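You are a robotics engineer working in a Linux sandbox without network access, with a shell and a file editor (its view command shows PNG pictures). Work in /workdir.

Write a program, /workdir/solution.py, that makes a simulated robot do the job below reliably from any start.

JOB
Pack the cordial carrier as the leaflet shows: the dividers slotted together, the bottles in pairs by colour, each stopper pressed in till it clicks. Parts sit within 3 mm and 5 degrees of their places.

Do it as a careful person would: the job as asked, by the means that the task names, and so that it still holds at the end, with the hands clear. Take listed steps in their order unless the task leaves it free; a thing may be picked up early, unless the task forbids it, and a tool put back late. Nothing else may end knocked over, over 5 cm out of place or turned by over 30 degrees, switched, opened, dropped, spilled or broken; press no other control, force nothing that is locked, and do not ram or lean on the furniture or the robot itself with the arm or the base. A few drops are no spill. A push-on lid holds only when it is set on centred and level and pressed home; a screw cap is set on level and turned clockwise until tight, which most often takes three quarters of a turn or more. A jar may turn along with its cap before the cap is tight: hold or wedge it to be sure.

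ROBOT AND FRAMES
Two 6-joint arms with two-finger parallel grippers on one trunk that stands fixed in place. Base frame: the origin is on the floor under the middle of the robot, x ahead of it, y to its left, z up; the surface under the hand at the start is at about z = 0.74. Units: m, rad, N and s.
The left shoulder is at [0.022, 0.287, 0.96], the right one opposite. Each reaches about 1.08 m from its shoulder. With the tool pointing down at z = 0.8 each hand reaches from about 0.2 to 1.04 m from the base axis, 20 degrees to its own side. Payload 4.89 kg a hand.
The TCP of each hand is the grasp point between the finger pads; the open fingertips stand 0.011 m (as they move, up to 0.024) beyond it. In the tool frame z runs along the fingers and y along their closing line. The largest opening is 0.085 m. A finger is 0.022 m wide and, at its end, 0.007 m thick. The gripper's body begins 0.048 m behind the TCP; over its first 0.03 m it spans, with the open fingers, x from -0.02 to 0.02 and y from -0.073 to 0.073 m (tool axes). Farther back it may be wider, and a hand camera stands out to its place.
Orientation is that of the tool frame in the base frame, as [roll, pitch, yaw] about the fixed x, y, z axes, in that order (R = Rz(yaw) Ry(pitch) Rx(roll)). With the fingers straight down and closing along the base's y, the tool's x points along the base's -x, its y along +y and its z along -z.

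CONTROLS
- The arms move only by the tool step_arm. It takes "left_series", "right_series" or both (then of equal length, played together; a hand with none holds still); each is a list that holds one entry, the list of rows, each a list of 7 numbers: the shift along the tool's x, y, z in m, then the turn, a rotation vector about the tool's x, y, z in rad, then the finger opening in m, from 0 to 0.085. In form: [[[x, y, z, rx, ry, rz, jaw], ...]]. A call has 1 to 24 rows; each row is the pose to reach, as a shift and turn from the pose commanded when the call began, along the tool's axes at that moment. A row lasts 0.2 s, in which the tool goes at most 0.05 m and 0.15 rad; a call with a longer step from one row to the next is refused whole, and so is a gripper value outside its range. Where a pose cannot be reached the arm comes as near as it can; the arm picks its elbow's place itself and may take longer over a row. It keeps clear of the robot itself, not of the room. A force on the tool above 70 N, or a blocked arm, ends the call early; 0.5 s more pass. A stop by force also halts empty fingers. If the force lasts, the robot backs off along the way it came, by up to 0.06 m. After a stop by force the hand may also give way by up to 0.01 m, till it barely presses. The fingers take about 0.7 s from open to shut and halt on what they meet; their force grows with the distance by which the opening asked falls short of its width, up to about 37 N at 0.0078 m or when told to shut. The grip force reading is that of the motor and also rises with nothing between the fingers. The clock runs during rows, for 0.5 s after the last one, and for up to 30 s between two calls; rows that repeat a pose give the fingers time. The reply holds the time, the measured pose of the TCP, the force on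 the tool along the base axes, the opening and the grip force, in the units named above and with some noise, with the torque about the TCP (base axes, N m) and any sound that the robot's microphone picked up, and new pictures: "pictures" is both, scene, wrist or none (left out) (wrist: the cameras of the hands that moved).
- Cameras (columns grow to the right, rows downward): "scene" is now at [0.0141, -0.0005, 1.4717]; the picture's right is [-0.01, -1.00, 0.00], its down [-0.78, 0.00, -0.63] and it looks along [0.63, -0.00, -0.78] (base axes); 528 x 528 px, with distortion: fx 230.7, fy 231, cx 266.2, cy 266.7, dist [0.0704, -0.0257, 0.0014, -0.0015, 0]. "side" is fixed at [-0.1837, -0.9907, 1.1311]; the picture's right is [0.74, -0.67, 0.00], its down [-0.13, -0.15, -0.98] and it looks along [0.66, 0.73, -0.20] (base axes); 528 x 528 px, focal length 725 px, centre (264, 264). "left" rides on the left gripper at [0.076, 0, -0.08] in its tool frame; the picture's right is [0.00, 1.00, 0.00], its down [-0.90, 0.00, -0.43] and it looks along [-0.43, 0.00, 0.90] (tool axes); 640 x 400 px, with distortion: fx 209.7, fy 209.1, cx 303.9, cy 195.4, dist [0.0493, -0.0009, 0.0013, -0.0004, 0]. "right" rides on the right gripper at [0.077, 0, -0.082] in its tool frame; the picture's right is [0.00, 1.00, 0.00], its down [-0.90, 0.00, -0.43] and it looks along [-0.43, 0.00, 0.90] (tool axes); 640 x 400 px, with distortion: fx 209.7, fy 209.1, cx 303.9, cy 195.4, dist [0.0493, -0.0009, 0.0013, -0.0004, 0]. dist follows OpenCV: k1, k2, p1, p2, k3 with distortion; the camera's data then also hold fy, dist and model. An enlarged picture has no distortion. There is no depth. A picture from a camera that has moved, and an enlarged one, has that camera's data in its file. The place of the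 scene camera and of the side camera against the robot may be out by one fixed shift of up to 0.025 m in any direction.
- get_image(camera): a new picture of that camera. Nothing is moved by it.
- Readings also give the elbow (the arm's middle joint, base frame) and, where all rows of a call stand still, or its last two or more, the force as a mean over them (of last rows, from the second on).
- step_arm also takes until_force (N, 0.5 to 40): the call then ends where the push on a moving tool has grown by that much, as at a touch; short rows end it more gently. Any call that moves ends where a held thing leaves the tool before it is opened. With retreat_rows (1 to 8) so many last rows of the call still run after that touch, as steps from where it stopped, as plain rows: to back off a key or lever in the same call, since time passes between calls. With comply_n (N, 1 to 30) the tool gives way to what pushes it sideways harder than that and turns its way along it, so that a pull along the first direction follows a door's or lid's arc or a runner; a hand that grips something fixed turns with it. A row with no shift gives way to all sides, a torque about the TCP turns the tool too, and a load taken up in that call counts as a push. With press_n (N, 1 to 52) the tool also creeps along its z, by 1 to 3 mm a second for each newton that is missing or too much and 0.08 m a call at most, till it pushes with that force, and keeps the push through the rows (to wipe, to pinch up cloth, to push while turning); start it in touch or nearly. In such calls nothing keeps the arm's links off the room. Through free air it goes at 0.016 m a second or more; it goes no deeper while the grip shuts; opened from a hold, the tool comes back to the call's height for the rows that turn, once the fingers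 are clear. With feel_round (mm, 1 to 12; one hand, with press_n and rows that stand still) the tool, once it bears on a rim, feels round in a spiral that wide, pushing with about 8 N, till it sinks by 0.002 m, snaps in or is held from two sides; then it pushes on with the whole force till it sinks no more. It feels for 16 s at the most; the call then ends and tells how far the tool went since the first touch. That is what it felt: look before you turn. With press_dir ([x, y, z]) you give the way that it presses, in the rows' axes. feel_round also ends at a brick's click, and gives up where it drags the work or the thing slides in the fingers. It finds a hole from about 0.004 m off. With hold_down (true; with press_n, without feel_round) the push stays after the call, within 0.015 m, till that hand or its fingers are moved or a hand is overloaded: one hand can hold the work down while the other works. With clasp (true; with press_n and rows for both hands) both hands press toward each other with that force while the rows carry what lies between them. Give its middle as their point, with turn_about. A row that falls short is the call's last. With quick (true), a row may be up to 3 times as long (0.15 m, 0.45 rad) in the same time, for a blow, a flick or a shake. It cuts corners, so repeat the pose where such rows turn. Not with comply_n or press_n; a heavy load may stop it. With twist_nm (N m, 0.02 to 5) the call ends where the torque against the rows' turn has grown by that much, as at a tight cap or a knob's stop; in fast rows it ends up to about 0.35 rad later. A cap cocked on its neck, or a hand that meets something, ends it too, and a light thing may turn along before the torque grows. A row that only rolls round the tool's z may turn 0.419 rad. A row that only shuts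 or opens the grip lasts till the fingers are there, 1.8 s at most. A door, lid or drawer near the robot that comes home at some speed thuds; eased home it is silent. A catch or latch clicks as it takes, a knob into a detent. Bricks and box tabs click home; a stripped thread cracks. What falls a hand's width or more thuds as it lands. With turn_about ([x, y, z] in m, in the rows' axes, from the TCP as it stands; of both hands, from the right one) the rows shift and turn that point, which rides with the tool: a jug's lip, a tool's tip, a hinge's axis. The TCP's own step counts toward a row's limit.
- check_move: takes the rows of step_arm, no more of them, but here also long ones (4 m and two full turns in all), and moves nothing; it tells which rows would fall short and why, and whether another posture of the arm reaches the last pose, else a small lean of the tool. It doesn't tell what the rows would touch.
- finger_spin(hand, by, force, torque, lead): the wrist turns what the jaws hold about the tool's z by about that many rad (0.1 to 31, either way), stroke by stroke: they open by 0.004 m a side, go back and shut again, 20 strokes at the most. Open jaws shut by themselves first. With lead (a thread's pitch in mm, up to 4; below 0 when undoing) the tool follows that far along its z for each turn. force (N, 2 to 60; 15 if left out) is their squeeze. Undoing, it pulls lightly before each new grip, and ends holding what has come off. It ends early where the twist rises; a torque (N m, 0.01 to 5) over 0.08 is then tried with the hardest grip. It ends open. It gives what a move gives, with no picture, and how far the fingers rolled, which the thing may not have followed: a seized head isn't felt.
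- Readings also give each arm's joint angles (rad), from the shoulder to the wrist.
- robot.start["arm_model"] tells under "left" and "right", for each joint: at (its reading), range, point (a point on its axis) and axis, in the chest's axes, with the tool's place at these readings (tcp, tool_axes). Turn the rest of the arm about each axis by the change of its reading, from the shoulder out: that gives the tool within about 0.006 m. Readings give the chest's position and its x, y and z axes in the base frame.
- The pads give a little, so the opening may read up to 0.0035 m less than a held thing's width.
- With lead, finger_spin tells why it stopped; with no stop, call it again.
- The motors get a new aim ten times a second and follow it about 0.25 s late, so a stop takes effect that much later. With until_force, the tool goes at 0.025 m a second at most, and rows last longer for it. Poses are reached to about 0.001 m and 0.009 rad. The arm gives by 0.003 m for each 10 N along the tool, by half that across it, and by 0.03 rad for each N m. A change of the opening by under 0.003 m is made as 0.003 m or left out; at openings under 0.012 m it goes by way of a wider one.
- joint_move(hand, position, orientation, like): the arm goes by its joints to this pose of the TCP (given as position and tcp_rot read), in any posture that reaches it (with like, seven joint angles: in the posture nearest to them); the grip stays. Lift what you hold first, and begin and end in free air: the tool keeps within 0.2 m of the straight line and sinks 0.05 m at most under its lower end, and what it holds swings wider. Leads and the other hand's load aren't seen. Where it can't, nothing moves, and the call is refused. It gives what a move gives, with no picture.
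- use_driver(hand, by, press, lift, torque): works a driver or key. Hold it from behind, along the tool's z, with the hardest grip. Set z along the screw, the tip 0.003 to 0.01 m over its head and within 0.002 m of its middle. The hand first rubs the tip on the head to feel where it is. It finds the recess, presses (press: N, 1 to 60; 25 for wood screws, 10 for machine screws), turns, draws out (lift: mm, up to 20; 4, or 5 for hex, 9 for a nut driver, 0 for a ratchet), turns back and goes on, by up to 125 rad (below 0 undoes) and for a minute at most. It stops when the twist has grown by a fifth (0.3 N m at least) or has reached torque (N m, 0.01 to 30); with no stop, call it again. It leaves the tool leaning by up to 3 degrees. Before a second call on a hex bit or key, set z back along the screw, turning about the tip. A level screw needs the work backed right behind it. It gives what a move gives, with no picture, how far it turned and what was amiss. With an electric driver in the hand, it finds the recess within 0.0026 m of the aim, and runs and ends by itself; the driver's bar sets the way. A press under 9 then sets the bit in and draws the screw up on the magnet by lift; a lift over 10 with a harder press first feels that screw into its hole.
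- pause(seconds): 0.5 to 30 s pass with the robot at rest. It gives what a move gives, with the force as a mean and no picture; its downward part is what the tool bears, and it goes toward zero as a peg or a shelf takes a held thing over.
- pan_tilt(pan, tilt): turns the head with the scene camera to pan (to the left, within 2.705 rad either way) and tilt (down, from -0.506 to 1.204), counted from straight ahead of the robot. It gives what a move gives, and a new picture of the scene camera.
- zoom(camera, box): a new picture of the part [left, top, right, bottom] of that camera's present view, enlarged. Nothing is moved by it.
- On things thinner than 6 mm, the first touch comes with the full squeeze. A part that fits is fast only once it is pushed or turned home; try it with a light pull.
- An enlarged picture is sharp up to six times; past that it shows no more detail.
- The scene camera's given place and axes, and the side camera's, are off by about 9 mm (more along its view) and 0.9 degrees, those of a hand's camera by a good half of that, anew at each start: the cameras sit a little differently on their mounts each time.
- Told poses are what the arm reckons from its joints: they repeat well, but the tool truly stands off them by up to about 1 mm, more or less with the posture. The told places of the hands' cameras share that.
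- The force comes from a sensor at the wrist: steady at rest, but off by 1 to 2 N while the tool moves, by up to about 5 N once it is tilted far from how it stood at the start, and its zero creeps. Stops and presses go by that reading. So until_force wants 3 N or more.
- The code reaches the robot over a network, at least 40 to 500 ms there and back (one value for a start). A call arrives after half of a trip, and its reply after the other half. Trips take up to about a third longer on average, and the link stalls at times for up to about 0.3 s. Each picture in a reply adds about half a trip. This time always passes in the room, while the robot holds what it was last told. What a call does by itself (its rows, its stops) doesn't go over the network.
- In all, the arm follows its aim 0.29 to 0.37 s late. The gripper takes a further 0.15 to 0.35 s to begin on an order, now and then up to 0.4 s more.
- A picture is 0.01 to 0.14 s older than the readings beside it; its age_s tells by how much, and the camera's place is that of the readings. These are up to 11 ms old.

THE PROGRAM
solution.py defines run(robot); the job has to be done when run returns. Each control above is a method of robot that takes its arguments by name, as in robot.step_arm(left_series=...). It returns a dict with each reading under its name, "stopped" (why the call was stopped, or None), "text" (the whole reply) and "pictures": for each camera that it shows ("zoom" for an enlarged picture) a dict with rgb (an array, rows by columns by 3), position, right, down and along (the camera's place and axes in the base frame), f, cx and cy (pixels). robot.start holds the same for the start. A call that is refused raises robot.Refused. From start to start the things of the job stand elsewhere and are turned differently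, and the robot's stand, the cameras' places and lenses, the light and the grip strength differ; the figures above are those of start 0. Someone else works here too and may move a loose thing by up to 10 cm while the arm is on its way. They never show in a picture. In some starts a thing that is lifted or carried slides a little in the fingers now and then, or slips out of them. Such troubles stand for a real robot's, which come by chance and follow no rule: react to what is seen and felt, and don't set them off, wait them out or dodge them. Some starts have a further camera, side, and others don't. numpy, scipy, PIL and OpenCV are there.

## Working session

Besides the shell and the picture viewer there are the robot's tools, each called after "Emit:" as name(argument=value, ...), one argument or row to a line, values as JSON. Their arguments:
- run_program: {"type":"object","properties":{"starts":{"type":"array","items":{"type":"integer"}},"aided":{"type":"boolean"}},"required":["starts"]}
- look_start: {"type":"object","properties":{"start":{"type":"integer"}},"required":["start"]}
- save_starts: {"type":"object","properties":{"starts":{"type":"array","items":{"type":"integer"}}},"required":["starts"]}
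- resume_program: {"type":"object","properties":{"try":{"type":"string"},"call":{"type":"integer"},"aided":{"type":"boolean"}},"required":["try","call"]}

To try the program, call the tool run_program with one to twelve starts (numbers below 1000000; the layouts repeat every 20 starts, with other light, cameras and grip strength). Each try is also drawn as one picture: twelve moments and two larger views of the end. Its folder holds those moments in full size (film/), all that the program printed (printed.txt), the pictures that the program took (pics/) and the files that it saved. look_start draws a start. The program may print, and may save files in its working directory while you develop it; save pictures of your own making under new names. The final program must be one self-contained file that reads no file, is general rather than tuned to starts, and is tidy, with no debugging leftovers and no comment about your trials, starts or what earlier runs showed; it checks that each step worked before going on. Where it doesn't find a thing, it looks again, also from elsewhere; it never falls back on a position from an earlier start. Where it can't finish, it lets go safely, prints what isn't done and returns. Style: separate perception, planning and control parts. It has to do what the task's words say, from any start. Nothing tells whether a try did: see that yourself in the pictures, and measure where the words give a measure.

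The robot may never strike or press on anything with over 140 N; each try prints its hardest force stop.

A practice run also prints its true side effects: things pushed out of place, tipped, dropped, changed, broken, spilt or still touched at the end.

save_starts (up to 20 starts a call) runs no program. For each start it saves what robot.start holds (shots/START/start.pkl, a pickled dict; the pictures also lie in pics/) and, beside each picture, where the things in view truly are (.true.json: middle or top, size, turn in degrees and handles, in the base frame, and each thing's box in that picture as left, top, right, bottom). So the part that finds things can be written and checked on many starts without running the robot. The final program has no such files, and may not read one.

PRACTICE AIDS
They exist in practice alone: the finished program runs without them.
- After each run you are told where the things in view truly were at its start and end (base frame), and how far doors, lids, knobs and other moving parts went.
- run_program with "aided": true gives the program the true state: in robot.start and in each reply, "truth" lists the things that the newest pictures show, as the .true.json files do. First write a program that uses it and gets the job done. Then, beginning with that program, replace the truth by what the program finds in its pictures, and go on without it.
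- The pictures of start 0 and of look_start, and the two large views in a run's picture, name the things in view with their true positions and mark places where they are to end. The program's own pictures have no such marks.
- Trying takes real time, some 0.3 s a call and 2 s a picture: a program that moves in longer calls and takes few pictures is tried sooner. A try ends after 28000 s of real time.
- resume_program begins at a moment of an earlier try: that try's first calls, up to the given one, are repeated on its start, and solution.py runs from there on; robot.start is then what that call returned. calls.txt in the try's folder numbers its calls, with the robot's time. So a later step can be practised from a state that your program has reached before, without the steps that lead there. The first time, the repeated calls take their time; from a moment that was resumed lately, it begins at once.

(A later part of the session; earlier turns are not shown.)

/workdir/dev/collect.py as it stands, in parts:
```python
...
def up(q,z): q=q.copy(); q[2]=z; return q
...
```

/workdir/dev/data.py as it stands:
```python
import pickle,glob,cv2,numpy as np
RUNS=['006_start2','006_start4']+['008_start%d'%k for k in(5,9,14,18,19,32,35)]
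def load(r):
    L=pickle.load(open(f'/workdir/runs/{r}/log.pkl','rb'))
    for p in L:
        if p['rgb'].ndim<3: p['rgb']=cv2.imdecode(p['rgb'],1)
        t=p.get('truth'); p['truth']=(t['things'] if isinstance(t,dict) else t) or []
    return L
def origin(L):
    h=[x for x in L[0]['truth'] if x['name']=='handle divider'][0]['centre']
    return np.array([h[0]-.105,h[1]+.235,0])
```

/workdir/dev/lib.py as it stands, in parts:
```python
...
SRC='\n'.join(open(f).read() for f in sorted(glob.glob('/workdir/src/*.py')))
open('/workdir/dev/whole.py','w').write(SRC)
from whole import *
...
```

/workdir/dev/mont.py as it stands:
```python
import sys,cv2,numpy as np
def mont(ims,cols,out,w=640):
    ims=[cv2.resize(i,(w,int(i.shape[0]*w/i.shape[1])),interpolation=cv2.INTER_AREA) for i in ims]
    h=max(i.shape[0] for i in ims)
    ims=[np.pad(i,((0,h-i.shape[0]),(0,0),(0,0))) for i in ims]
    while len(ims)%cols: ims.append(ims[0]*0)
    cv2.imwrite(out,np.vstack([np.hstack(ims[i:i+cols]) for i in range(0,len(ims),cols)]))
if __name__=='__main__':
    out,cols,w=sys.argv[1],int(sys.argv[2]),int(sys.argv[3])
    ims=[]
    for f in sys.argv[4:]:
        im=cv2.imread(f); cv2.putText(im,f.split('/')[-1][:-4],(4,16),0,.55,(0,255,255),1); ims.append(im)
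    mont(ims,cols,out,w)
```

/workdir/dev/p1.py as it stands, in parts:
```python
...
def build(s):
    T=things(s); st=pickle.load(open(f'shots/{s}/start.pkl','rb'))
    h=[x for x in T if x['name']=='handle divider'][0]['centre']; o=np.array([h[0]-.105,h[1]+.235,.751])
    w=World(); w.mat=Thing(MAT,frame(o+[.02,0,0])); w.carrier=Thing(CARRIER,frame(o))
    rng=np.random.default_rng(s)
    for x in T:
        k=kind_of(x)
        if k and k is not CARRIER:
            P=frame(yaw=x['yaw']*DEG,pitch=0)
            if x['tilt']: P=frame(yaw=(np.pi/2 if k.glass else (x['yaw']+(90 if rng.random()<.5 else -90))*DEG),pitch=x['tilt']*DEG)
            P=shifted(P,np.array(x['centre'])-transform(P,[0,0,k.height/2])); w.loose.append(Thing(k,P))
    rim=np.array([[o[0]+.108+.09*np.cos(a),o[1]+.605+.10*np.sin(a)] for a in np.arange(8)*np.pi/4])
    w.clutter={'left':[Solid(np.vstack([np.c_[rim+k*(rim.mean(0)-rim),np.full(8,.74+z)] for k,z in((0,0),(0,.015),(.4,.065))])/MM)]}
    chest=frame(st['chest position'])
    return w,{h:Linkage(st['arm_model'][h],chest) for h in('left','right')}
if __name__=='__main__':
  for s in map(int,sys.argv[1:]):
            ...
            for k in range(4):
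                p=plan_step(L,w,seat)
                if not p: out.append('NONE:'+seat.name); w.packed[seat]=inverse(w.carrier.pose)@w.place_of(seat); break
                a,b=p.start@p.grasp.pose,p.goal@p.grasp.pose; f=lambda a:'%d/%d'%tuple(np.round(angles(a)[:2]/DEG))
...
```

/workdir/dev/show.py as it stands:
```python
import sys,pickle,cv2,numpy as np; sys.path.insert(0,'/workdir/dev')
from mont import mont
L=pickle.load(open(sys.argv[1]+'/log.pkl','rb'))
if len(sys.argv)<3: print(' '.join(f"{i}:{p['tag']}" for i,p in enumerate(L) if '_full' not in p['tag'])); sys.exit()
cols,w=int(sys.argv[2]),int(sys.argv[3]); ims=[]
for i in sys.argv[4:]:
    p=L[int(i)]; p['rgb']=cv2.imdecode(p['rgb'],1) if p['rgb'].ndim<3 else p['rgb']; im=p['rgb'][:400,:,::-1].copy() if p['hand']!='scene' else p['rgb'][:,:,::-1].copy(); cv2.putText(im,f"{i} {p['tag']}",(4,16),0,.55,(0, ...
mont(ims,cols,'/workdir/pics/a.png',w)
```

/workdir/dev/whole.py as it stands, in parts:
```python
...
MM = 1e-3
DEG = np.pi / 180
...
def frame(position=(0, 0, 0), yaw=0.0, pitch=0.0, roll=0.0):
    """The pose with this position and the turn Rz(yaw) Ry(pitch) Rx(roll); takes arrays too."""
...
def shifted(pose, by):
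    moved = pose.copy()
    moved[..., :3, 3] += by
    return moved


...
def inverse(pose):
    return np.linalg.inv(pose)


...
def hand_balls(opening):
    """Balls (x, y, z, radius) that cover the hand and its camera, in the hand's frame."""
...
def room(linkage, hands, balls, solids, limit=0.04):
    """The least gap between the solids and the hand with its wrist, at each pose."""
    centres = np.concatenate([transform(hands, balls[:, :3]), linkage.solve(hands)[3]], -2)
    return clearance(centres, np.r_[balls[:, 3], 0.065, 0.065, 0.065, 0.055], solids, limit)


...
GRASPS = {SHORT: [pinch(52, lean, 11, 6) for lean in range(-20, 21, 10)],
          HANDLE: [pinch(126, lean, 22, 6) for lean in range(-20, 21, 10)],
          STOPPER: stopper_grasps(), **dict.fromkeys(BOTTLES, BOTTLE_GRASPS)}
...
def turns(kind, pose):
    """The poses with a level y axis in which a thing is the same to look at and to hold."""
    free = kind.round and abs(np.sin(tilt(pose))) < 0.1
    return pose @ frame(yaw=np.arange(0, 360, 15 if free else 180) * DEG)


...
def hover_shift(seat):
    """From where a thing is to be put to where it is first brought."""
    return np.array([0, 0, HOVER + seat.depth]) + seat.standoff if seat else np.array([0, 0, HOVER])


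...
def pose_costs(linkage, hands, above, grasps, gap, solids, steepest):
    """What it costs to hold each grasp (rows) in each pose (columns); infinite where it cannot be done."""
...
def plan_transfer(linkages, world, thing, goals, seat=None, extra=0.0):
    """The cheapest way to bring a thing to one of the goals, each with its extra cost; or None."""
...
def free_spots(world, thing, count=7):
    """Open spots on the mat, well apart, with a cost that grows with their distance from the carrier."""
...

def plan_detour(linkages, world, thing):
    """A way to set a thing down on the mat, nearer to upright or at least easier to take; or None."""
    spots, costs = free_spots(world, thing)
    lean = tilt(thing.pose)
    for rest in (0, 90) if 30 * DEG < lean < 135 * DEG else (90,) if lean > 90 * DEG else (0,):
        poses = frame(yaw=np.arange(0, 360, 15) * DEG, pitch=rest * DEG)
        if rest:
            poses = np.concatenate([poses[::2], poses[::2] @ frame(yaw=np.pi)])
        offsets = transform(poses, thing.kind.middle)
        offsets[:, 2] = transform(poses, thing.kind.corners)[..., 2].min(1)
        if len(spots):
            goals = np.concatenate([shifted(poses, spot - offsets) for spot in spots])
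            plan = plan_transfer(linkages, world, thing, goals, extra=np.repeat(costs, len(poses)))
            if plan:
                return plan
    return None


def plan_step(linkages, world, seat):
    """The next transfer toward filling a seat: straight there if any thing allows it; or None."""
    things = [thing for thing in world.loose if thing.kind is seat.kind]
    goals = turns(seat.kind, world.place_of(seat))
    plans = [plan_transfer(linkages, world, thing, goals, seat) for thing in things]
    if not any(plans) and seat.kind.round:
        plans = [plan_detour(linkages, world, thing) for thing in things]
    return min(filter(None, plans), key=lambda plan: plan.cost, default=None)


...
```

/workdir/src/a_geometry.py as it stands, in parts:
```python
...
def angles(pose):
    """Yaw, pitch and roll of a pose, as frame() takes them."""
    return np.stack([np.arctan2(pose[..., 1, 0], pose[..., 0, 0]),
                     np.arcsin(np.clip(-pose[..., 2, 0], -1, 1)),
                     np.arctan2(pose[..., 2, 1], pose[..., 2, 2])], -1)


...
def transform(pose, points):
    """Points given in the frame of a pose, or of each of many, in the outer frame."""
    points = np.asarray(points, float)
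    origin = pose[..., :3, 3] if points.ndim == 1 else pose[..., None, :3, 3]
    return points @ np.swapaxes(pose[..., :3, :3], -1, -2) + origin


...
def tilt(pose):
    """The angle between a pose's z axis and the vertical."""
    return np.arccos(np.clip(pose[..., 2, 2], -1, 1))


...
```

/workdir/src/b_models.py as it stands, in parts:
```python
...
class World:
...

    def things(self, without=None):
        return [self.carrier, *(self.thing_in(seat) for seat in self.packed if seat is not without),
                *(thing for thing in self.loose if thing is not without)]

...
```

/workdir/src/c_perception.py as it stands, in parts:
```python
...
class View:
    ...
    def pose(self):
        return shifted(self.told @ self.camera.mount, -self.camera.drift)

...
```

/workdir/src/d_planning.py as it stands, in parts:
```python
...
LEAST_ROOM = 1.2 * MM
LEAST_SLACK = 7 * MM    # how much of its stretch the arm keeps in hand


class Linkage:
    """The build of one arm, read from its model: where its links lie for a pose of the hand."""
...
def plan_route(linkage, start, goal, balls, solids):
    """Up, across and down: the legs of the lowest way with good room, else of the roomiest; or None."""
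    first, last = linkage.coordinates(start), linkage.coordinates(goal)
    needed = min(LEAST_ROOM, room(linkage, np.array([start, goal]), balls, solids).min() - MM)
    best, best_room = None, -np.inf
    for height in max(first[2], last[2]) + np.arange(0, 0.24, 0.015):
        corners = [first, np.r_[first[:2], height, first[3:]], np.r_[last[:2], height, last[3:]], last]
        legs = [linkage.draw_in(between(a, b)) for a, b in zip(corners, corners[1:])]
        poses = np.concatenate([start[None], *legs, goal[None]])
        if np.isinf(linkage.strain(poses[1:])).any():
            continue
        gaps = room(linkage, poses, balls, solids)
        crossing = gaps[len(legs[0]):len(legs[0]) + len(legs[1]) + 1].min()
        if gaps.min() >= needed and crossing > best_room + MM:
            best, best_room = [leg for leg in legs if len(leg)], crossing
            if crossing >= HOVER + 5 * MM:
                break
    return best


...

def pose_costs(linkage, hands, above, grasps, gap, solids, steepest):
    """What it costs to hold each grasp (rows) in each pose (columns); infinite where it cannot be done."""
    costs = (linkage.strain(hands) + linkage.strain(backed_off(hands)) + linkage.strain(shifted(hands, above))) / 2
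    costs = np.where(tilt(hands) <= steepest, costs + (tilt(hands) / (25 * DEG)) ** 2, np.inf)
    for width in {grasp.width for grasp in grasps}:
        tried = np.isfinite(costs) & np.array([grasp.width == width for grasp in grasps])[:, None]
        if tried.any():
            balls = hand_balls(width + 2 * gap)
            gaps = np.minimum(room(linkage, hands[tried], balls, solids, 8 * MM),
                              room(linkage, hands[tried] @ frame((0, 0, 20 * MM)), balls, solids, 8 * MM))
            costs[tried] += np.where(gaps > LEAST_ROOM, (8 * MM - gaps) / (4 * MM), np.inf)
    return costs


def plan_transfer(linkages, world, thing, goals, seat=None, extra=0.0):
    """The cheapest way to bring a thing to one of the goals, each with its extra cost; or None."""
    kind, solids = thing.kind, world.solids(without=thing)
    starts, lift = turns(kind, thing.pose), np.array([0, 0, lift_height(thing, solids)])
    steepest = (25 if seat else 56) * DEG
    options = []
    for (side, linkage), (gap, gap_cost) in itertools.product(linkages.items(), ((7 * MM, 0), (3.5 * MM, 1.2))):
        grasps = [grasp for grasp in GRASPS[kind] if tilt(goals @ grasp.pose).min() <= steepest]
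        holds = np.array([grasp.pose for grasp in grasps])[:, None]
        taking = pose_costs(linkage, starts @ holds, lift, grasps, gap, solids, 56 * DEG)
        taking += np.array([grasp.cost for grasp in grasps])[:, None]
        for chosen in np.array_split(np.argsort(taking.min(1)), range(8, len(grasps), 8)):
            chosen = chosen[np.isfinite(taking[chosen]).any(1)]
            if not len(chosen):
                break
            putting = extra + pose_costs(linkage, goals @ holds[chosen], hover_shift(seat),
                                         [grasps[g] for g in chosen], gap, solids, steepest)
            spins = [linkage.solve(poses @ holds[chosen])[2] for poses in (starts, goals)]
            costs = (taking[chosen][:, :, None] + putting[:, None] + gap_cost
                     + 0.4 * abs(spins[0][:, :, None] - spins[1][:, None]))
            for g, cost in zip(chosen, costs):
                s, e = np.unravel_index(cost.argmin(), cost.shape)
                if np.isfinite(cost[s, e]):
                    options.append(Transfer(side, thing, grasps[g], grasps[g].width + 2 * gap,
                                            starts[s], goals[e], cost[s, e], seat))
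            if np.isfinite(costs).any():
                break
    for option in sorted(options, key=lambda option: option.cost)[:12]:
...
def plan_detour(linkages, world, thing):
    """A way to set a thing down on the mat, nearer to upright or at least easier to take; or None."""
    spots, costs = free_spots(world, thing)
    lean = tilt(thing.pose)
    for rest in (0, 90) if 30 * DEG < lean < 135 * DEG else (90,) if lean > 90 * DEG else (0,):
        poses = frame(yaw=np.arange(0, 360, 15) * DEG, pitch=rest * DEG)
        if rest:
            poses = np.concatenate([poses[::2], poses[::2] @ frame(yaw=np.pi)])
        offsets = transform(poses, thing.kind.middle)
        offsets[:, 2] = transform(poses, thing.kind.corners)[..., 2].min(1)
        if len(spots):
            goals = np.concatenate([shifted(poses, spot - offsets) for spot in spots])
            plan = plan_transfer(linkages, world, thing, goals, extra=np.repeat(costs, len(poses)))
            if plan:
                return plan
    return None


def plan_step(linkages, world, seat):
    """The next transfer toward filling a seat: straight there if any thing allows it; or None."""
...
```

```bash
cd /workdir; python dev/show.py runs/008_start5 2 640 60 0 59 57; cat runs/008_start5/log.txt | head -40; python - <<'E'
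import pickle
st=pickle.load(open('shots/5/start.pkl','rb'))
print({k:(v if k not in('pictures','arm_model','text') else '...') for k,v in st.items()})
print(st['text'][:1500]); print(st['pictures'].keys(), st['pictures']['scene'].keys())
E
ls runs/008_start5; head -c 1500 runs/008_start5/calls.txt
```

```text
   short 1 [0.2, 2.3, -0.2, 3.6, 4.0, -0.4] -> [ 0.4  2.3 59.8] [0.5, -0.3, 1.3] [0.04, 0.05, 0.0]
   short 2 [0.2, -1.3, 0.4, 3.6, 2.0, 0.4] -> [ 0.1 -1.4  0.1] [-0.4, -0.2, 0.2] [0.04, -0.09, 0.0]
   short 1 [0.3, 2.3, -0.3, 3.6, -2.0, 1.6] -> [ 0.   2.  59.6] [0.8, 0.2, 0.9] [0.02, 0.09, 0.0]
   short 0 [-0.1, -0.8, 0.3, 3.6, -2.0, 1.6] -> [ 0.6 -0.9 -0.3] [0.5, -0.1, 0.8] [0.03, 0.12, 0.02]
   handle 1 [-2.0, -0.2, 0.0, -3.2, 0.0, 3.6] -> [-1.4  1.1 54.7] [0.7, 0.6, 0.8] [-0.08, 0.03, -0.01]
   handle 3 [-0.3, 0.4, 0.4, -3.2, 0.0, 3.6] -> [ 0.1  0.4 54.5] [0.1, 0.3, 0.8] [-0.01, -0.01, 0.0]
   handle 1 [0.0, -0.4, 0.0, -3.2, 0.0, 3.6] -> [ 0.  -0.2  0. ] [0.0, 0.1, 6.7] [-0.12, 0.14, 0.0]
  cork [-0.4  0.7 13.6] [] [ 0.5  0.7 13.2] [-1.6, -1.4, 23.1] [] False
  cork [0.4 0.2 1.3] [] [0.3 0.3 0.8] [0.3, -0.2, 20.5] [] False
  cork [ 0.6 -0.6  0.8] [] [ 1.8  0.1 -0.4] [0.6, -1.8, 19.5] ['heard: snap'] False
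{'stopped': None, 'text': '...', 'time': 0.0, 'left_position': [0.6293, 0.2291, 1.0999], 'left_tcp_rot': [-3.141, 0.0, 3.141], 'left_contact_force': [0.0, 0.0, 0.0], 'left_ft_torque': [0.0, 0.0, 0.0], 'left_width': 0.0851, 'left_grip_force': 0.1, 'left_joint angles': [0.098, 0.223, 0.0, 1.429, 1.655, 1.571, 0.098], 'left_elbow': [0.1529, 0.4041, 1.374], 'right_position': [0.6273, -0.302, 1.097], 'right_tcp_rot': [-3.14, 0.0, 3.138], 'right_contact_force': [0.0, 0.0, 0.0], 'right_ft_torque': [0.0, 0.0, 0.0], 'right_width': 0.0851, 'right_grip_force': 0.0, 'right_joint angles': [-0.026, 0.175, 0.0, 1.497, 1.672, 1.573, -0.023], 'right_elbow': [0.1341, -0.4149, 1.379], 'chest position': [-0.0002, -0.0001, 0.9601], 'chest axes': [[1.0, -0.0004, 0.0], [0.0004, 1.0, 0.0], [0.0, 0.0, 1.0]], 'head pan, tilt': [-0.016, 0.67], 'pictures': '...', 'arm_model': '...'}
time: 0.0
left_position: [0.6293, 0.2291, 1.0999]
left_tcp_rot: [-3.141, 0.0, 3.141]
left_contact_force: [0.0, 0.0, 0.0]
left_ft_torque: [0.0, 0.0, 0.0]
left_width: 0.0851
left_grip_force: 0.1
left_joint angles: [0.098, 0.223, 0.0, 1.429, 1.655, 1.571, 0.098]
left_elbow: [0.1529, 0.4041, 1.374]
right_position: [0.6273, -0.302, 1.097]
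right_tcp_rot: [-3.14, 0.0, 3.138]
right_contact_force: [0.0, 0.0, 0.0]
right_ft_torque: [0.0, 0.0, 0.0]
right_width: 0.0851
right_grip_force: 0.0
right_joint angles: [-0.026, 0.175, 0.0, 1.497, 1.672, 1.573, -0.023]
right_elbow: [0.1341, -0.4149, 1.379]
chest position: [-0.0002, -0.0001, 0.9601]
chest axes: [[1.0, -0.0004, 0.0], [0.0004, 1.0, 0.0], [0.0, 0.0, 1.0]]
head pan, tilt: [-0.016, 0.67]
dict_keys(['scene', 'right', 'left', 'side']) dict_keys(['position', 'right', 'down', 'along', 'f', 'cx', 'cy', 'fy', 'dist', 'model', 'age_s', 'rgb'])
calls.txt
film
film.png
log.pkl
log.txt
pics
printed.txt
solution.py
1 2.4 s step_arm
2 5.1 s step_arm
3 5.4 s get_image
4 7.4 s step_arm
5 7.6 s zoom
6 11.3 s step_arm
7 11.5 s zoom
8 14.9 s step_arm
9 18.0 s step_arm
10 18.3 s zoom
11 21.9 s step_arm
12 22.1 s zoom
13 24.4 s step_arm
14 24.6 s zoom
15 26.4 s step_arm
16 29.1 s step_arm
17 29.3 s zoom
18 31.9 s step_arm
19 32.2 s zoom
20 35.6 s step_arm
21 40.1 s step_arm
22 40.4 s get_image
23 42.4 s step_arm
24 42.6 s zoom
25 46.3 s step_arm
26 46.5 s zoom
27 49.9 s step_arm
28 53.0 s step_arm
29 53.2 s zoom
30 56.9 s step_arm
31 57.1 s zoom
32 59.5 s step_arm
33 59.7 s zoom
34 61.5 s step_arm
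35 64.2 s step_arm
36 64.5 s zoom
37 67.1 s step_arm
38 67.3 s zoom
39 69.8 s step_arm
40 70.0 s zoom
41 72.0 s step_arm
42 72.2 s zoom
43 74.5 s step_arm
44 74.7 s zoom
45 76.7 s step_arm
46 77.0 s zoom
47 79.8 s step_arm
48 80.0 s zoom
49 82.1 s step_arm
50 82.3 s zoom
51 84.5 s step_arm
52 84.8 s zoom
53 86.8 s step_arm
54 87.0 s zoom
55 89.7 s step_arm
56 89.9 s zoom
57 91.9 s step_arm
58 92.2 s zoom
59 95.0 s step_arm
60 95.2 s zoom
61 97.3 s step_arm
62 97.5 s zoom
63 101.2 s step_arm
64 101.4 s zoom
65 104.4 s step_arm
66 106.3 s step_arm
67 107.8 s step_arm
68 110.7 s step_arm
69 111.0 s zoom
70 112.4 s step_arm
71 113.7 s step_arm
72 115.4 s step_arm
73 116.5 s step_arm
74 117.8 s step_arm
75 119.2 s step_arm
76 120.5 s step_arm
77 125.1 s step_arm
78 127.0 s step_arm
79 128.5 s step_arm
80 131.8 s step_arm
81 132.0 s zoom
82 135.1 s step_arm
83 137.0 s step_arm
84 138.5 s step_arm
85 141.4 s
```

View /workdir/pics/a.png

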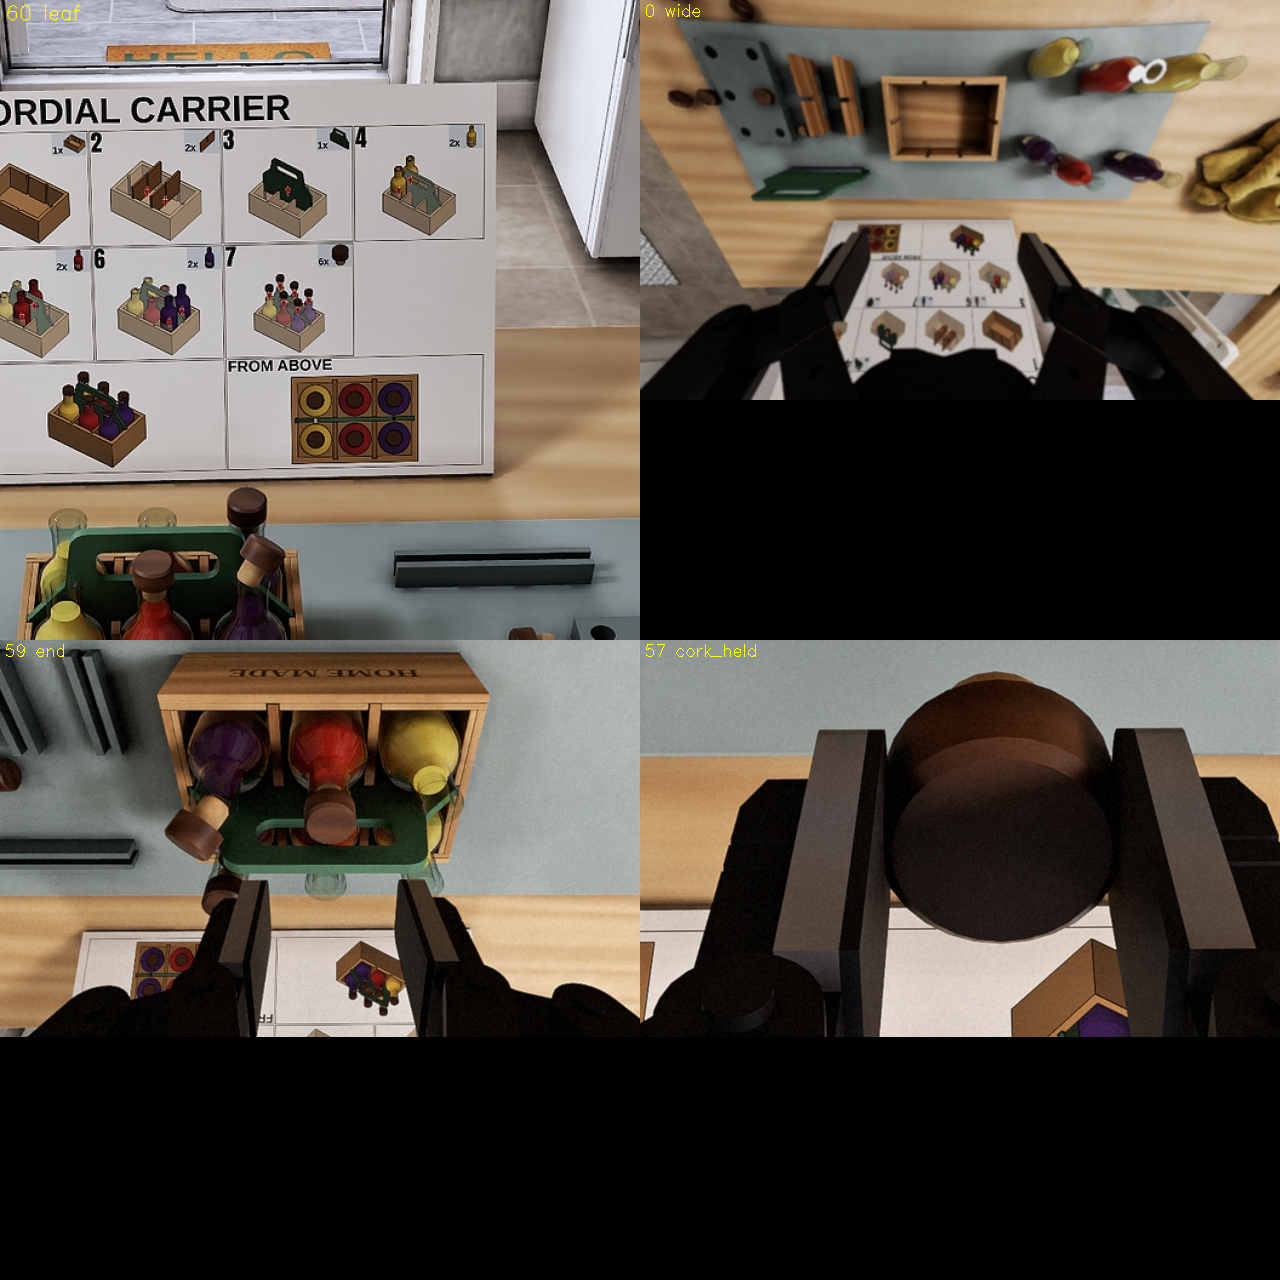

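```bash
cd /workdir/dev; cat > p2.py <<'E'
from p1 import *
w,L=build(2)
for t in [t for t in w.loose if t.kind is STOPPER and tilt(t.pose)>3]:
    print(t.pose, transform(t.pose,STOPPER.corners)[:,2].min())
    solids=w.solids(without=t); starts=turns(STOPPER,t.pose); G=[g for g in GRASPS[STOPPER] if tilt(g.pose)>110*DEG]
    holds=np.array([g.pose for g in G])[:,None]
    c=pose_costs(L['right'],starts@holds,np.array([0,0,.02]),G,7*MM,solids,56*DEG)
    for g,cc,h in zip(G,c,starts@holds):
        print(round(angles(g.pose)[1]/DEG), round(tilt(g.pose)/DEG), g.pose[:3,3]*1000, round(g.cost,2), round(cc.min(),1), room(L['right'],h,hand_balls(.039),solids).max().round(4))
    break
E
python p2.py
```

```text
[[-0.91 -0.42  0.    0.56]
 [-0.42  0.91  0.   -0.43]
 [-0.   -0.   -1.    0.77]
 [ 0.    0.    0.    1.  ]] 0.7402500000000001
-30 150 [-5.96  0.   -0.32] 0.7 2.7 0.0028
-30 150 [-10.29   0.     2.18] 0.3 inf 0.0003
-30 150 [-14.62   0.     4.68] 0.7 inf -0.0022
-30 150 [-4.71  0.    1.85] 0.4 inf 0.0007
-30 150 [-9.04  0.    4.35] 0.0 inf -0.0018
-30 150 [-13.37   0.     6.85] 0.4 inf -0.0043
-30 150 [-3.21  0.    4.45] 0.4 inf -0.0019
-30 150 [-7.54  0.    6.95] 0.0 inf -0.0044
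-30 150 [-11.87   0.     9.45] 0.4 inf -0.0069
-40 140 [-9.39  0.    1.03] 0.7 4.0 0.0022
-40 140 [-13.22   0.     4.24] 0.3 inf -0.001
-40 140 [-17.05   0.     7.45] 0.7 inf -0.0042
-40 140 [-7.79  0.    2.94] 0.4 inf 0.0003
-40 140 [-11.62   0.     6.16] 0.0 inf -0.0029
-40 140 [-15.45   0.     9.37] 0.4 inf -0.0061
-40 140 [-5.86  0.    5.24] 0.4 inf -0.002
-40 140 [-9.69  0.    8.45] 0.0 inf -0.0052
-40 140 [-13.52   0.    11.67] 0.4 inf -0.0084
-50 130 [-12.55   0.     2.95] 0.55 5.7 0.0017
-50 130 [-15.76   0.     6.78] 0.15 inf -0.0021
-50 130 [-18.97   0.    10.61] 0.55 inf -0.0059
-50 130 [-10.63   0.     4.55] 0.4 inf 0.0001
-50 130 [-13.84   0.     8.38] 0.0 inf -0.0037
-50 130 [-17.06   0.    12.21] 0.4 inf -0.0075
-50 130 [-8.33  0.    6.48] 0.4 inf -0.0018
-50 130 [-11.55   0.    10.31] 0.0 inf -0.0056
-50 130 [-14.76   0.    14.14] 0.4 inf -0.0095
-60 120 [-15.32   0.     5.38] 0.4 inf 0.0015
-60 120 [-17.82   0.     9.71] 0.0 inf -0.0029
-60 120 [-20.32   0.    14.04] 0.4 inf -0.0072
-60 120 [-13.15   0.     6.63] 0.4 inf 0.0002
-60 120 [-15.65   0.    10.96] 0.0 inf -0.0041
-60 120 [-18.15   0.    15.29] 0.4 inf -0.0085
-60 120 [-10.55   0.     8.13] 0.4 inf -0.0013
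-60 120 [-13.05   0.    12.46] 0.0 inf -0.0056
-60 120 [-15.55   0.    16.79] 0.4 inf -0.01
60 120 [20.32  0.   14.04] 0.4 inf -0.0326
60 120 [17.82  0.    9.71] 0.0 inf -0.0282
60 120 [15.32  0.    5.38] 0.4 inf -0.0239
60 120 [18.15  0.   15.29] 0.4 inf -0.0338
60 120 [15.65  0.   10.96] 0.0 inf -0.0295
60 120 [13.15  0.    6.63] 0.4 inf -0.0252
60 120 [15.55  0.   16.79] 0.4 inf -0.0353
60 120 [13.05  0.   12.46] 0.0 inf -0.031
60 120 [10.55  0.    8.13] 0.4 inf -0.0267
50 130 [18.97  0.   10.61] 0.55 inf -0.0069
50 130 [15.76  0.    6.78] 0.15 inf -0.003
50 130 [12.55  0.    2.95] 0.55 inf 0.0008
50 130 [17.06  0.   12.21] 0.4 inf -0.0085
50 130 [13.84  0.    8.38] 0.0 inf -0.0046
50 130 [10.63  0.    4.55] 0.4 inf -0.0008
50 130 [14.76  0.   14.14] 0.4 inf -0.0104
50 130 [11.55  0.   10.31] 0.0 inf -0.0066
50 130 [8.33 0.   6.48] 0.4 inf -0.0027
40 140 [17.05  0.    7.45] 0.7 inf -0.0042
40 140 [13.22  0.    4.24] 0.3 inf -0.001
40 140 [9.39 0.   1.03] 0.7 4.2 0.0022
40 140 [15.45  0.    9.37] 0.4 inf -0.0061
40 140 [11.62  0.    6.16] 0.0 inf -0.0029
40 140 [7.79 0.   2.94] 0.4 inf 0.0003
40 140 [13.52  0.   11.67] 0.4 inf -0.0084
40 140 [9.69 0.   8.45] 0.0 inf -0.0052
40 140 [5.86 0.   5.24] 0.4 inf -0.002
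30 150 [14.62  0.    4.68] 0.7 inf -0.0022
30 150 [10.29  0.    2.18] 0.3 inf 0.0003
30 150 [ 5.96  0.   -0.32] 0.7 2.8 0.0028
30 150 [13.37  0.    6.85] 0.4 inf -0.0043
30 150 [9.04 0.   4.35] 0.0 inf -0.0018
30 150 [4.71 0.   1.85] 0.4 inf 0.0007
30 150 [11.87  0.    9.45] 0.4 inf -0.0069
30 150 [7.54 0.   6.95] 0.0 inf -0.0044
30 150 [3.21 0.   4.45] 0.4 inf -0.0019
```

```bash
cd /workdir; grep -h -E "LOST|SLID|STOP|MOVED|MISS|BLOCK" runs/*/log.txt runs/*/printed.txt /dev/null -H | cut -c1-260; python - <<'E'
import sys; sys.path.insert(0,'dev')
from data import *
for r in RUNS:
    L=load(r)
    for i,p in enumerate(L):
        if p['tag']=='lost': print(r,i,p['pose'].round(3),p['time'])
E
```

```text
runs/006_start2/log.txt:SLID rose [-0.5 -0.4  0.5] 1
runs/006_start2/log.txt:SLID cork [-0.3  0.1 -0.9] 1
runs/006_start4/log.txt:SLID short [0.5 0.4 0.1] 1
runs/006_start4/log.txt:SLID handle [ 0.3 -0.6  0.3] 1
runs/006_start4/log.txt:SLID rose [ 0.6 -0.2  0.6] 1
runs/006_start4/log.txt:SLID sloe [ 0.8 -0.5  0.7] 1
runs/006_start4/log.txt:SLID cork [-1.1  1.2 -0.5] 2
runs/006_start4/log.txt:SLID cork [-0.5  0.9  0.2] 1
runs/006_start4/log.txt:SLID cork [ 0.   0.3 -0.3] 1
runs/008_start14/log.txt:SLID elder [ 1.6 -6.8 -0.1] 6
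runs/008_start18/log.txt:SLID handle [  5.7  -0.2 -23.6] 5
runs/008_start18/log.txt:STOP 208.7 [0.5589 0.3544 1.0251] stopped in row 4 (left hand): the held thing left the tool; the commanded pose is now the measured one []
runs/008_start18/log.txt:LOST rose t 4.099999999999994 from [0.56  0.355 0.81 ] hand [0.558 0.355 0.963] ([0.564, 0.34, 0.81], 0)
runs/008_start18/log.txt:SLID sloe [ 2.5 -2.1  0.7] 3
runs/008_start32/log.txt:SLID rose [1.9 0.3 0.1] 1
runs/008_start32/log.txt:SLID rose [ 57.3   0.  -67.8] 0
runs/008_start35/log.txt:SLID short [-0.3  0.3 -7. ] 0
runs/008_start35/log.txt:SLID elder [-0.3  0.7 -1.9] 1
runs/008_start35/log.txt:SLID sloe [ 1.7 -0.4  0.9] 1
runs/008_start35/log.txt:SLID sloe [ 0.6  2.8 -0.3] 0
runs/008_start35/log.txt:SLID cork [-0.1 -0.2 -2.2] 1
runs/008_start9/log.txt:SLID elder [ 0.4 -7.6  0.8] 6
008_start18 40 [0.559 0.355 1.05  0.004 0.    0.   ] 210.2
```

```bash
cd /workdir; python - <<'E'
import re
p='src/d_planning.py'; s=open(p).read()
s=s.replace('''LEAST_SLACK = 7 * MM    # how much of its stretch the arm keeps in hand
''','''LEAST_SLACK = 7 * MM    # how much of its stretch the arm keeps in hand
STEEPEST = 56 * DEG     # lean of the hand
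CEILING = TABLE_HEIGHT + 0.11   # things up to this height are allowed for everywhere, as they may have been moved
''')
s=s.replace('''        gaps = room(linkage, poses, balls, solids)
        crossing = gaps[len(legs[0]):len(legs[0]) + len(legs[1]) + 1].min()
        if gaps.min() >= needed and crossing > best_room + MM:
            best, best_room = [leg for leg in legs if len(leg)], crossing
''','''        gaps = room(linkage, poses, balls, solids)
        headroom = (transform(poses, balls[:, :3])[..., 2] - balls[:, 3]).min(1) - CEILING
        crossing = np.minimum(gaps, headroom)[len(legs[0]):len(legs[0]) + len(legs[1]) + 1].min()
        if gaps.min() >= needed and crossing > best_room + MM:
            best, best_room = legs, crossing
''')
s=s.replace('def pose_costs(linkage, hands, above, grasps, gap, solids, steepest):','def pose_costs(linkage, hands, above, grasps, gap, solids):')
s=s.replace('tilt(hands) <= steepest','tilt(hands) <= STEEPEST')
s=s.replace('''    steepest = (25 if seat else 56) * DEG
''','')
s=s.replace('.min() <= steepest]','.min() <= STEEPEST]').replace('gap, solids, 56 * DEG)','gap, solids)').replace('gap, solids, steepest)','gap, solids)')
s=s.replace('''    """The cheapest way to bring a thing to one of the goals, each with its extra cost; or None."""''','''    """The cheapest way to bring a thing to one of the goals, each with its extra cost; or None.

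    Of the linkages, given by side, the first is preferred.
    """''')
s=s.replace('''        taking += np.array([grasp.cost for grasp in grasps])[:, None]
''','''        taking += np.array([grasp.cost for grasp in grasps])[:, None] + gap_cost + 2 * list(linkages).index(side)
''')
s=s.replace('''            costs = (taking[chosen][:, :, None] + putting[:, None] + gap_cost
                     + 0.4 * abs(spins[0][:, :, None] - spins[1][:, None]))''','''            costs = taking[chosen][..., None] + putting[:, None] + 0.4 * abs(spins[0][..., None] - spins[1][:, None])''')
s=s.replace('''        offsets[:, 2] = transform(poses, thing.kind.corners)[..., 2].min(1)
''','''        offsets[:, 2] = transform(poses, thing.kind.corners)[..., 2].min(1) - (3 * MM if lean > 135 * DEG else 0)
''')
open(p,'w').write(s)
p='dev/p1.py'; s=open(p).read()
s=s.replace("p=plan_step(L,w,seat)","p=plan_step(L,w,seat)\n                if p: L={h:L[h] for h in sorted(L,key=lambda h:h!=p.side)}").replace("for h in('left','right')}\nif","for h in('right','left')}\nif")
open(p,'w').write(s)
E
cd dev; (python p1.py 1 2 4 5 9 > o1.txt 2>&1 &) ; python p1.py 12 14 15 18 19; sleep 5; cat o1.txt
```

```text
12 [ 0.77 -0.05] 37s shR(0/0>0/0 0) shR(0/0>0/0 0) haR(90/0>90/0 1) yeR(38/-8>30/-8 1) yeL(-2/0>-30/0 2) reL(16/-8>0/-8 1) reL(15/0>0/0 0) puL(-11/-8>-30/-8 1) puL*(90/0>30/0 3) puL*(30/0>30/0 2) puL*(30/40>15/-50 9) puL(15/0>0/0 1) stR(7/0>45/0 2)p0 stR(3/0>15/0 0)p0 stR(-77/0>-15/0 1)p0 stR(-39/0>0/0 1)p0 stR(-30/0>0/0 2)p0 stR(-15/0>0/0 1)p0
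14 [0.82 0.  ] 17s shR(0/-10>0/-10 0) shR(0/0>0/0 0) haR(90/-10>90/-10 2) yeR(45/-16>30/-16 2) yeL(0/0>-15/0 2) reL(15/-8>0/-8 1) reL(15/0>0/0 0) puL(-15/-16>-30/-16 1) puL(30/-8>0/-8 0) stL(-34/-10>0/-10 3)p0 stR(7/-10>0/-10 3)p-4 stR(-15/0>0/0 2)p0 stR(-15/-10>0/-10 3)p0 stR(117/17>15/-50 8)p0 stR(97/40>45/-50 9)p0
15 [0.77 0.  ] 20s shR(0/0>0/0 0) shR(0/0>0/0 0) haR(90/0>90/0 1) yeR(49/-8>30/-8 1) yeL(5/0>-15/0 2) reL(15/0>0/0 0) reL(15/0>0/0 0) puL(-1/-8>-30/-8 0) puL(19/0>0/0 0) stL(-2/0>15/0 2)p0 stR(-21/0>0/0 2)p0 stR(-15/0>0/0 1)p0 stR(-30/0>0/0 2)p0 stR(88/40>30/-50 9)p0 stR(89/40>45/-50 9)p0
18 [0.62 0.1 ] 26s shR(0/0>0/0 1) shR(0/0>0/0 1) haR(90/0>90/0 2) yeL(7/0>0/0 2) yeL*(90/50>15/-40 11) yeL(0/0>-15/0 0) reL(24/0>0/0 0) reL(30/0>0/0 0) puL(2/0>-15/0 0) puL(30/0>0/0 0) stL(-30/0>0/0 3)p0 stL(12/10>0/10 3)p0 stL(-30/0>-15/0 3)p0 stL(-53/-10>-15/-10 3)p0 stL(-16/-18>0/50 9)p0 stR(-97/40>45/-50 11)p0
19 [0.82 0.  ] 32s shR(0/-10>0/-10 0) shR(0/0>0/0 0) haR(90/-10>90/-10 2) yeR(41/-16>30/-16 2) yeL*(90/45>30/-45 13) yeL(0/0>-15/0 0) reL(15/-8>0/-8 1) reL(15/0>0/0 0) puL(-15/-16>-30/-16 1) puL(30/-8>0/-8 0) stL(0/-10>15/-10 2)p0 stR(-85/-10>0/-10 3)p-4 stR(-7/0>0/0 1)p0 stR(-30/-10>0/-10 3)p0 stR(-15/0>0/0 2)p0 stR(0/0>15/0 1)p0
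Traceback (most recent call last):
  File "/workdir/dev/p1.py", line 1, in <module>
    from lib import *
  File "/workdir/dev/lib.py", line 19, in <module>
    KINDS={'short':SHORT,'handle':HANDLE,'elder':ELDERFLOWER,'rose':ROSEHIP,'sloe':SLOE,'cork':STOPPER,'bottle carrier':CARRIER}
                   ^^^^^
NameError: name 'SHORT' is not defined
```

```bash
cd /workdir; python - <<'E'
p='src/d_planning.py'; s=open(p).read()
s=s.replace('''    """The cheapest way to bring a thing to one of the goals, each with its extra cost; or None.

    Of the linkages, given by side, the first is preferred.
    """''','''    """The cheapest way to bring a thing to one of the goals, each with its extra cost; or None."""''')
s=s.replace("[:, None] + gap_cost + 2 * list(linkages).index(side)\n","[:, None] + gap_cost + 3 * (side != world.side_of(thing))\n")
a=s.index('def plan_detour'); b=s.index('def plan_step')
s=s[:a]+'''def righting_costs(linkage, kind, poses, solids):
    """What it would cost to take a thing that lies in each of the poses so that it can be stood up."""
    grasps = [grasp for grasp in GRASPS[kind] if 90 * DEG - STEEPEST <= tilt(grasp.pose) <= STEEPEST]
    holds = np.array([grasp.pose for grasp in grasps])[:, None]
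    return np.min([pose_costs(linkage, poses @ frame(yaw=flip) @ holds, hover_shift(None), grasps, 7 * MM, solids)
                   for flip in (0, np.pi)], (0, 1))


def plan_detour(linkages, world, thing):
    """A way to set a thing down on the mat, nearer to upright or at least easier to take; or None."""
    spots, costs = free_spots(world, thing)
    if not len(spots):
        return None
    kind, lean = thing.kind, tilt(thing.pose)
    for rest in (0, 90) if 30 * DEG < lean < 135 * DEG else (90,) if lean > 90 * DEG else (0,):
        poses = frame(yaw=np.arange(0, 360, 15) * DEG, pitch=rest * DEG)
        if rest:
            poses = np.concatenate([poses[::2], poses[::2] @ frame(yaw=np.pi)])
        offsets = transform(poses, kind.middle)
        offsets[:, 2] = transform(poses, kind.corners)[..., 2].min(1) - (3 * MM if lean > 135 * DEG else 0)
        goals = np.concatenate([shifted(poses, spot - offsets) for spot in spots])
        extra = np.repeat(costs, len(poses))
        if rest:
            extra += righting_costs(linkages[world.side_of(thing)], kind, goals, world.solids(without=thing))
        plan = plan_transfer(linkages, world, thing, goals, extra=extra)
        if plan:
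            return plan
    return None


'''+s[b:]
open(p,'w').write(s)
p='src/b_models.py'; s=open(p).read()
s=s.replace('''    def things(self, without=None):''','''    def side_of(self, thing):
        return "left" if transform(inverse(self.mat.pose), thing.middle)[1] > 0 else "right"

    def things(self, without=None):''')
open(p,'w').write(s)
p='dev/p1.py'; s=open(p).read()
s=s.replace("\n                if p: L={h:L[h] for h in sorted(L,key=lambda h:h!=p.side)}","")
open(p,'w').write(s)
p='dev/lib.py'; s=open(p).read()
s=s.replace("open('/workdir/dev/whole.py','w').write(SRC)","import os\nif open('/workdir/dev/whole.py').read()!=SRC:\n    open(f'/tmp/w{os.getpid()}','w').write(SRC); os.system(f'cp /tmp/w{os.getpid()} /workdir/dev/w{os.getpid()} && mv /workdir/dev/w{os.getpid()} /workdir/dev/whole.py')")
open(p,'w').write(s)
E
cd dev; python -c "import lib"; export OMP_NUM_THREADS=1 OPENBLAS_NUM_THREADS=1; (python p1.py 2 3 4 5 8 9 13 > o1.txt 2>&1 &) ; python p1.py 12 14 15 18 19 1; sleep 15; cat o1.txt
```

```text
12 [ 0.77 -0.05] 31s shR(0/0>0/0 0) shR(0/0>0/0 0) haR(90/0>90/0 1) yeL(8/0>0/0 0) yeL(-2/0>-30/0 0) reL(16/-8>0/-8 1) reL(15/0>0/0 0) puL(-11/-8>-30/-8 1) puL*(90/0>30/0 5) puL*(30/40>15/-50 9) puL(15/0>0/0 1) stR(7/0>45/0 0)p0 stR(3/0>15/0 0)p0 stR(-77/0>-15/0 1)p0 stR(-39/0>0/0 1)p0 stR(-30/0>0/0 2)p0 stR(-15/0>0/0 1)p0
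14 [0.82 0.  ] 16s shR(0/-10>0/-10 0) shR(0/0>0/0 0) haR(90/-10>90/-10 2) yeL(30/-8>15/-8 0) yeL(-15/0>-15/0 0) reL(15/-8>0/-8 1) reL(15/0>0/0 0) puL(-15/-16>-30/-16 1) puL(30/-8>0/-8 0) stR(-4/-10>30/-10 1)p-16 stR(7/-10>0/-10 1)p-4 stR(-15/0>0/0 2)p0 stR(-15/-10>0/-10 3)p0 stR(117/17>15/-50 8)p0 stR(97/40>45/-50 9)p0
15 [0.77 0.  ] 19s shR(0/0>0/0 0) shR(0/0>0/0 0) haR(90/0>90/0 1) yeL(4/0>0/0 0) yeL(5/0>-15/0 0) reL(15/0>0/0 0) reL(15/0>0/0 0) puL(-1/-8>-30/-8 0) puL(19/0>0/0 0) stR(9/-10>45/-10 0)p-4 stR(-2/0>15/0 0)p0 stR(-15/0>0/0 1)p0 stR(-30/0>0/0 2)p0 stR(88/40>30/-50 9)p0 stR(89/40>45/-50 9)p0
18 [0.62 0.1 ] 25s shR(0/0>0/0 1) shR(0/0>0/0 1) haR(90/0>90/0 2) yeL(7/0>0/0 0) yeL*(90/50>15/-40 11) yeL(0/0>-15/0 0) reL(24/0>0/0 0) reL(30/0>0/0 0) puL(2/0>-15/0 0) puL(30/0>0/0 0) stR(12/0>45/0 1)p0 stR(-23/0>0/0 2)p0 stR(-15/0>0/0 2)p0 stR(-30/0>0/0 3)p0 stR(-16/-28>165/40 9)p0 stR(-97/40>45/-50 9)p0
19 [0.82 0.  ] 30s shR(0/-10>0/-10 0) shR(0/0>0/0 0) haR(90/-10>90/-10 2) yeL(11/-8>15/-8 0) yeL*(90/45>30/-45 11) yeL(0/0>-15/0 0) reL(15/-8>0/-8 1) reL(15/0>0/0 0) puL(-15/-16>-30/-16 1) puL(30/-8>0/-8 0) stR(0/-10>30/-10 1)p-16 stR(-85/-10>0/-10 1)p-4 stR(-7/0>0/0 1)p0 stR(-30/-10>0/-10 3)p0 stR(-15/0>0/0 2)p0 stR(0/0>15/0 1)p0
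1 [ 0.82 -0.05] 21s shR(0/0>0/0 0) shR(0/0>0/0 0) haR(90/0>90/0 2) yeL(19/-8>0/-8 1) yeL(-15/0>-15/0 0) reL(12/-16>0/-16 2) reL(21/-8>0/-8 0) puL(-15/-16>-30/-16 2) puL(28/-8>0/-8 1) stR(-11/-10>15/-10 0)p-8 stR(-9/-10>0/-10 1)p0 stR(-84/0>-15/0 1)p0 stR(-30/0>0/0 2)p0 stR(-15/0>0/0 2)p0 stR(1/-40>-120/50 10)p0
```

```bash
sleep 20; cat /workdir/dev/o1.txt; ps aux | grep p1.py | head -3
```

```text
2 [ 0.72 -0.05] 21s shR(0/0>0/0 0) shR(0/0>0/0 0) haR(90/0>90/0 1) yeL(6/0>0/0 0) yeL(6/0>-15/0 0) reL(15/0>0/0 0) reL(13/0>0/0 0) puL(-15/-8>-30/-8 1) puL(30/0>0/0 1) stR(-91/0>15/0 1)p0 stR(-15/0>0/0 2)p0 stR(-15/0>0/0 1)p0 stR*(-2/10>-60/10 8) stL(120/-40>120/50 11)p0 stR*(-101/50>-30/-40 18) stL(-30/40>-15/-50 8)p0 stL*(-80/-40>60/50n 23) stL(-120/40>-15/-50 10)p0
3 [0.62 0.05] 29s shR(0/0>0/0 1) shR(0/0>0/0 1) haR(90/0>90/0 1) yeL(12/0>0/0 0) yeL(22/0>-15/0 0) reL(22/0>0/0 0) reL(31/0>0/0 0) puL(-15/0>-30/0 0) puL(30/0>0/0 0) stR(-12/0>15/0 1)p0 stR(42/0>15/0 1)p0 stR(-80/0>-15/0 1)p0 stR(-86/10>-30/10 2)p0 stR(-87/0>0/0 3)p0 stR(35/40>45/-50 8)p0
4 [ 0.62 -0.1 ] 36s shR(0/0>0/0 0) shR(0/0>0/0 0) haR(90/0>90/0 1) yeL(0/0>0/0 0) yeL(2/0>-30/0 1) reL(15/0>0/0 1) reL(15/0>0/0 1) puL(-15/0>-30/0 1) puL*(90/0>30/0 5) puL*(30/45>0/-45 9) puL(15/0>0/0 1) stR(-30/0>15/0 0)p0 stR(-26/0>0/0 0)p0 stR(-4/0>15/0 0)p0 stR(-75/0>-15/0 0)p0 stR(-34/0>0/0 1)p0 stR(-70/0>-15/0 1)p0
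5 [0.72 0.  ] 14s shR(0/0>0/0 0) shR(0/0>0/0 0) haR(90/0>90/0 1) yeL(7/0>0/0 0) yeL(15/0>-15/0 0) reL(15/0>0/0 0) reL(23/0>0/0 0) puL(0/0>-30/0 0) puL(15/0>0/0 0) stR(-27/0>15/0 0)p0 stR(-15/0>0/0 2)p0 stR(-85/0>-15/0 2)p0 stR(-54/17>15/-50 6)p0 stR(-22/-27>165/40 8)p0 stR(-86/40>15/-50 8)p0
8 [0.62 0.1 ] 34s shR(0/0>0/0 1) shR(0/0>0/0 1) haR(90/0>90/0 2) yeL(28/0>0/0 0) yeL(-6/0>-15/0 0) reL(17/0>0/0 0) reL(30/0>0/0 0) puL(1/0>-15/0 0) puL(45/0>0/0 0) stR(1/-10>45/-10 1)p0 stR(68/0>15/0 2)p0 stR(-90/10>-30/10 2)p0 stR(-30/0>0/0 3)p0 stR(-15/0>0/0 3)p0 stR(-90/40>45/-50 9)p0
9 [0.77 0.05] 25s shR(0/0>0/0 0) shR(0/0>0/0 0) haR(90/0>90/0 1) yeL(20/0>0/0 0) yeL(0/0>-15/0 0) reL(15/0>0/0 0) reL(13/0>0/0 0) puL(-2/0>-15/0 0) puL(27/0>0/0 0) stR(16/-10>45/-10 1)p-12 stR(-4/-10>0/-10 1)p0 stR(-15/0>0/0 2)p0 stR(-30/0>0/0 2)p0 stR(-15/0>0/0 2)p0 NONE:stopper of the near purple bottle
13 [0.67 0.  ] 27s shR(0/0>0/0 0) shR(0/0>0/0 0) haR(90/0>90/0 1) yeL(22/0>0/0 0) yeL(-3/0>-15/0 0) reL(18/0>0/0 0) reL(14/0>0/0 0) puL(-19/0>-30/0 0) puL(29/0>0/0 1) stR(-4/-10>45/-10 1)p0 stR(-60/0>0/0 1)p0 stR(-15/0>0/0 2)p0 stR(-30/0>0/0 2)p0 stR(-30/0>0/0 2)p0 stR(-3/40>15/-50 8)p0
agent     2801  0.0  0.0   4320  2684 ?        S    02:40   0:00 grep p1.py
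```

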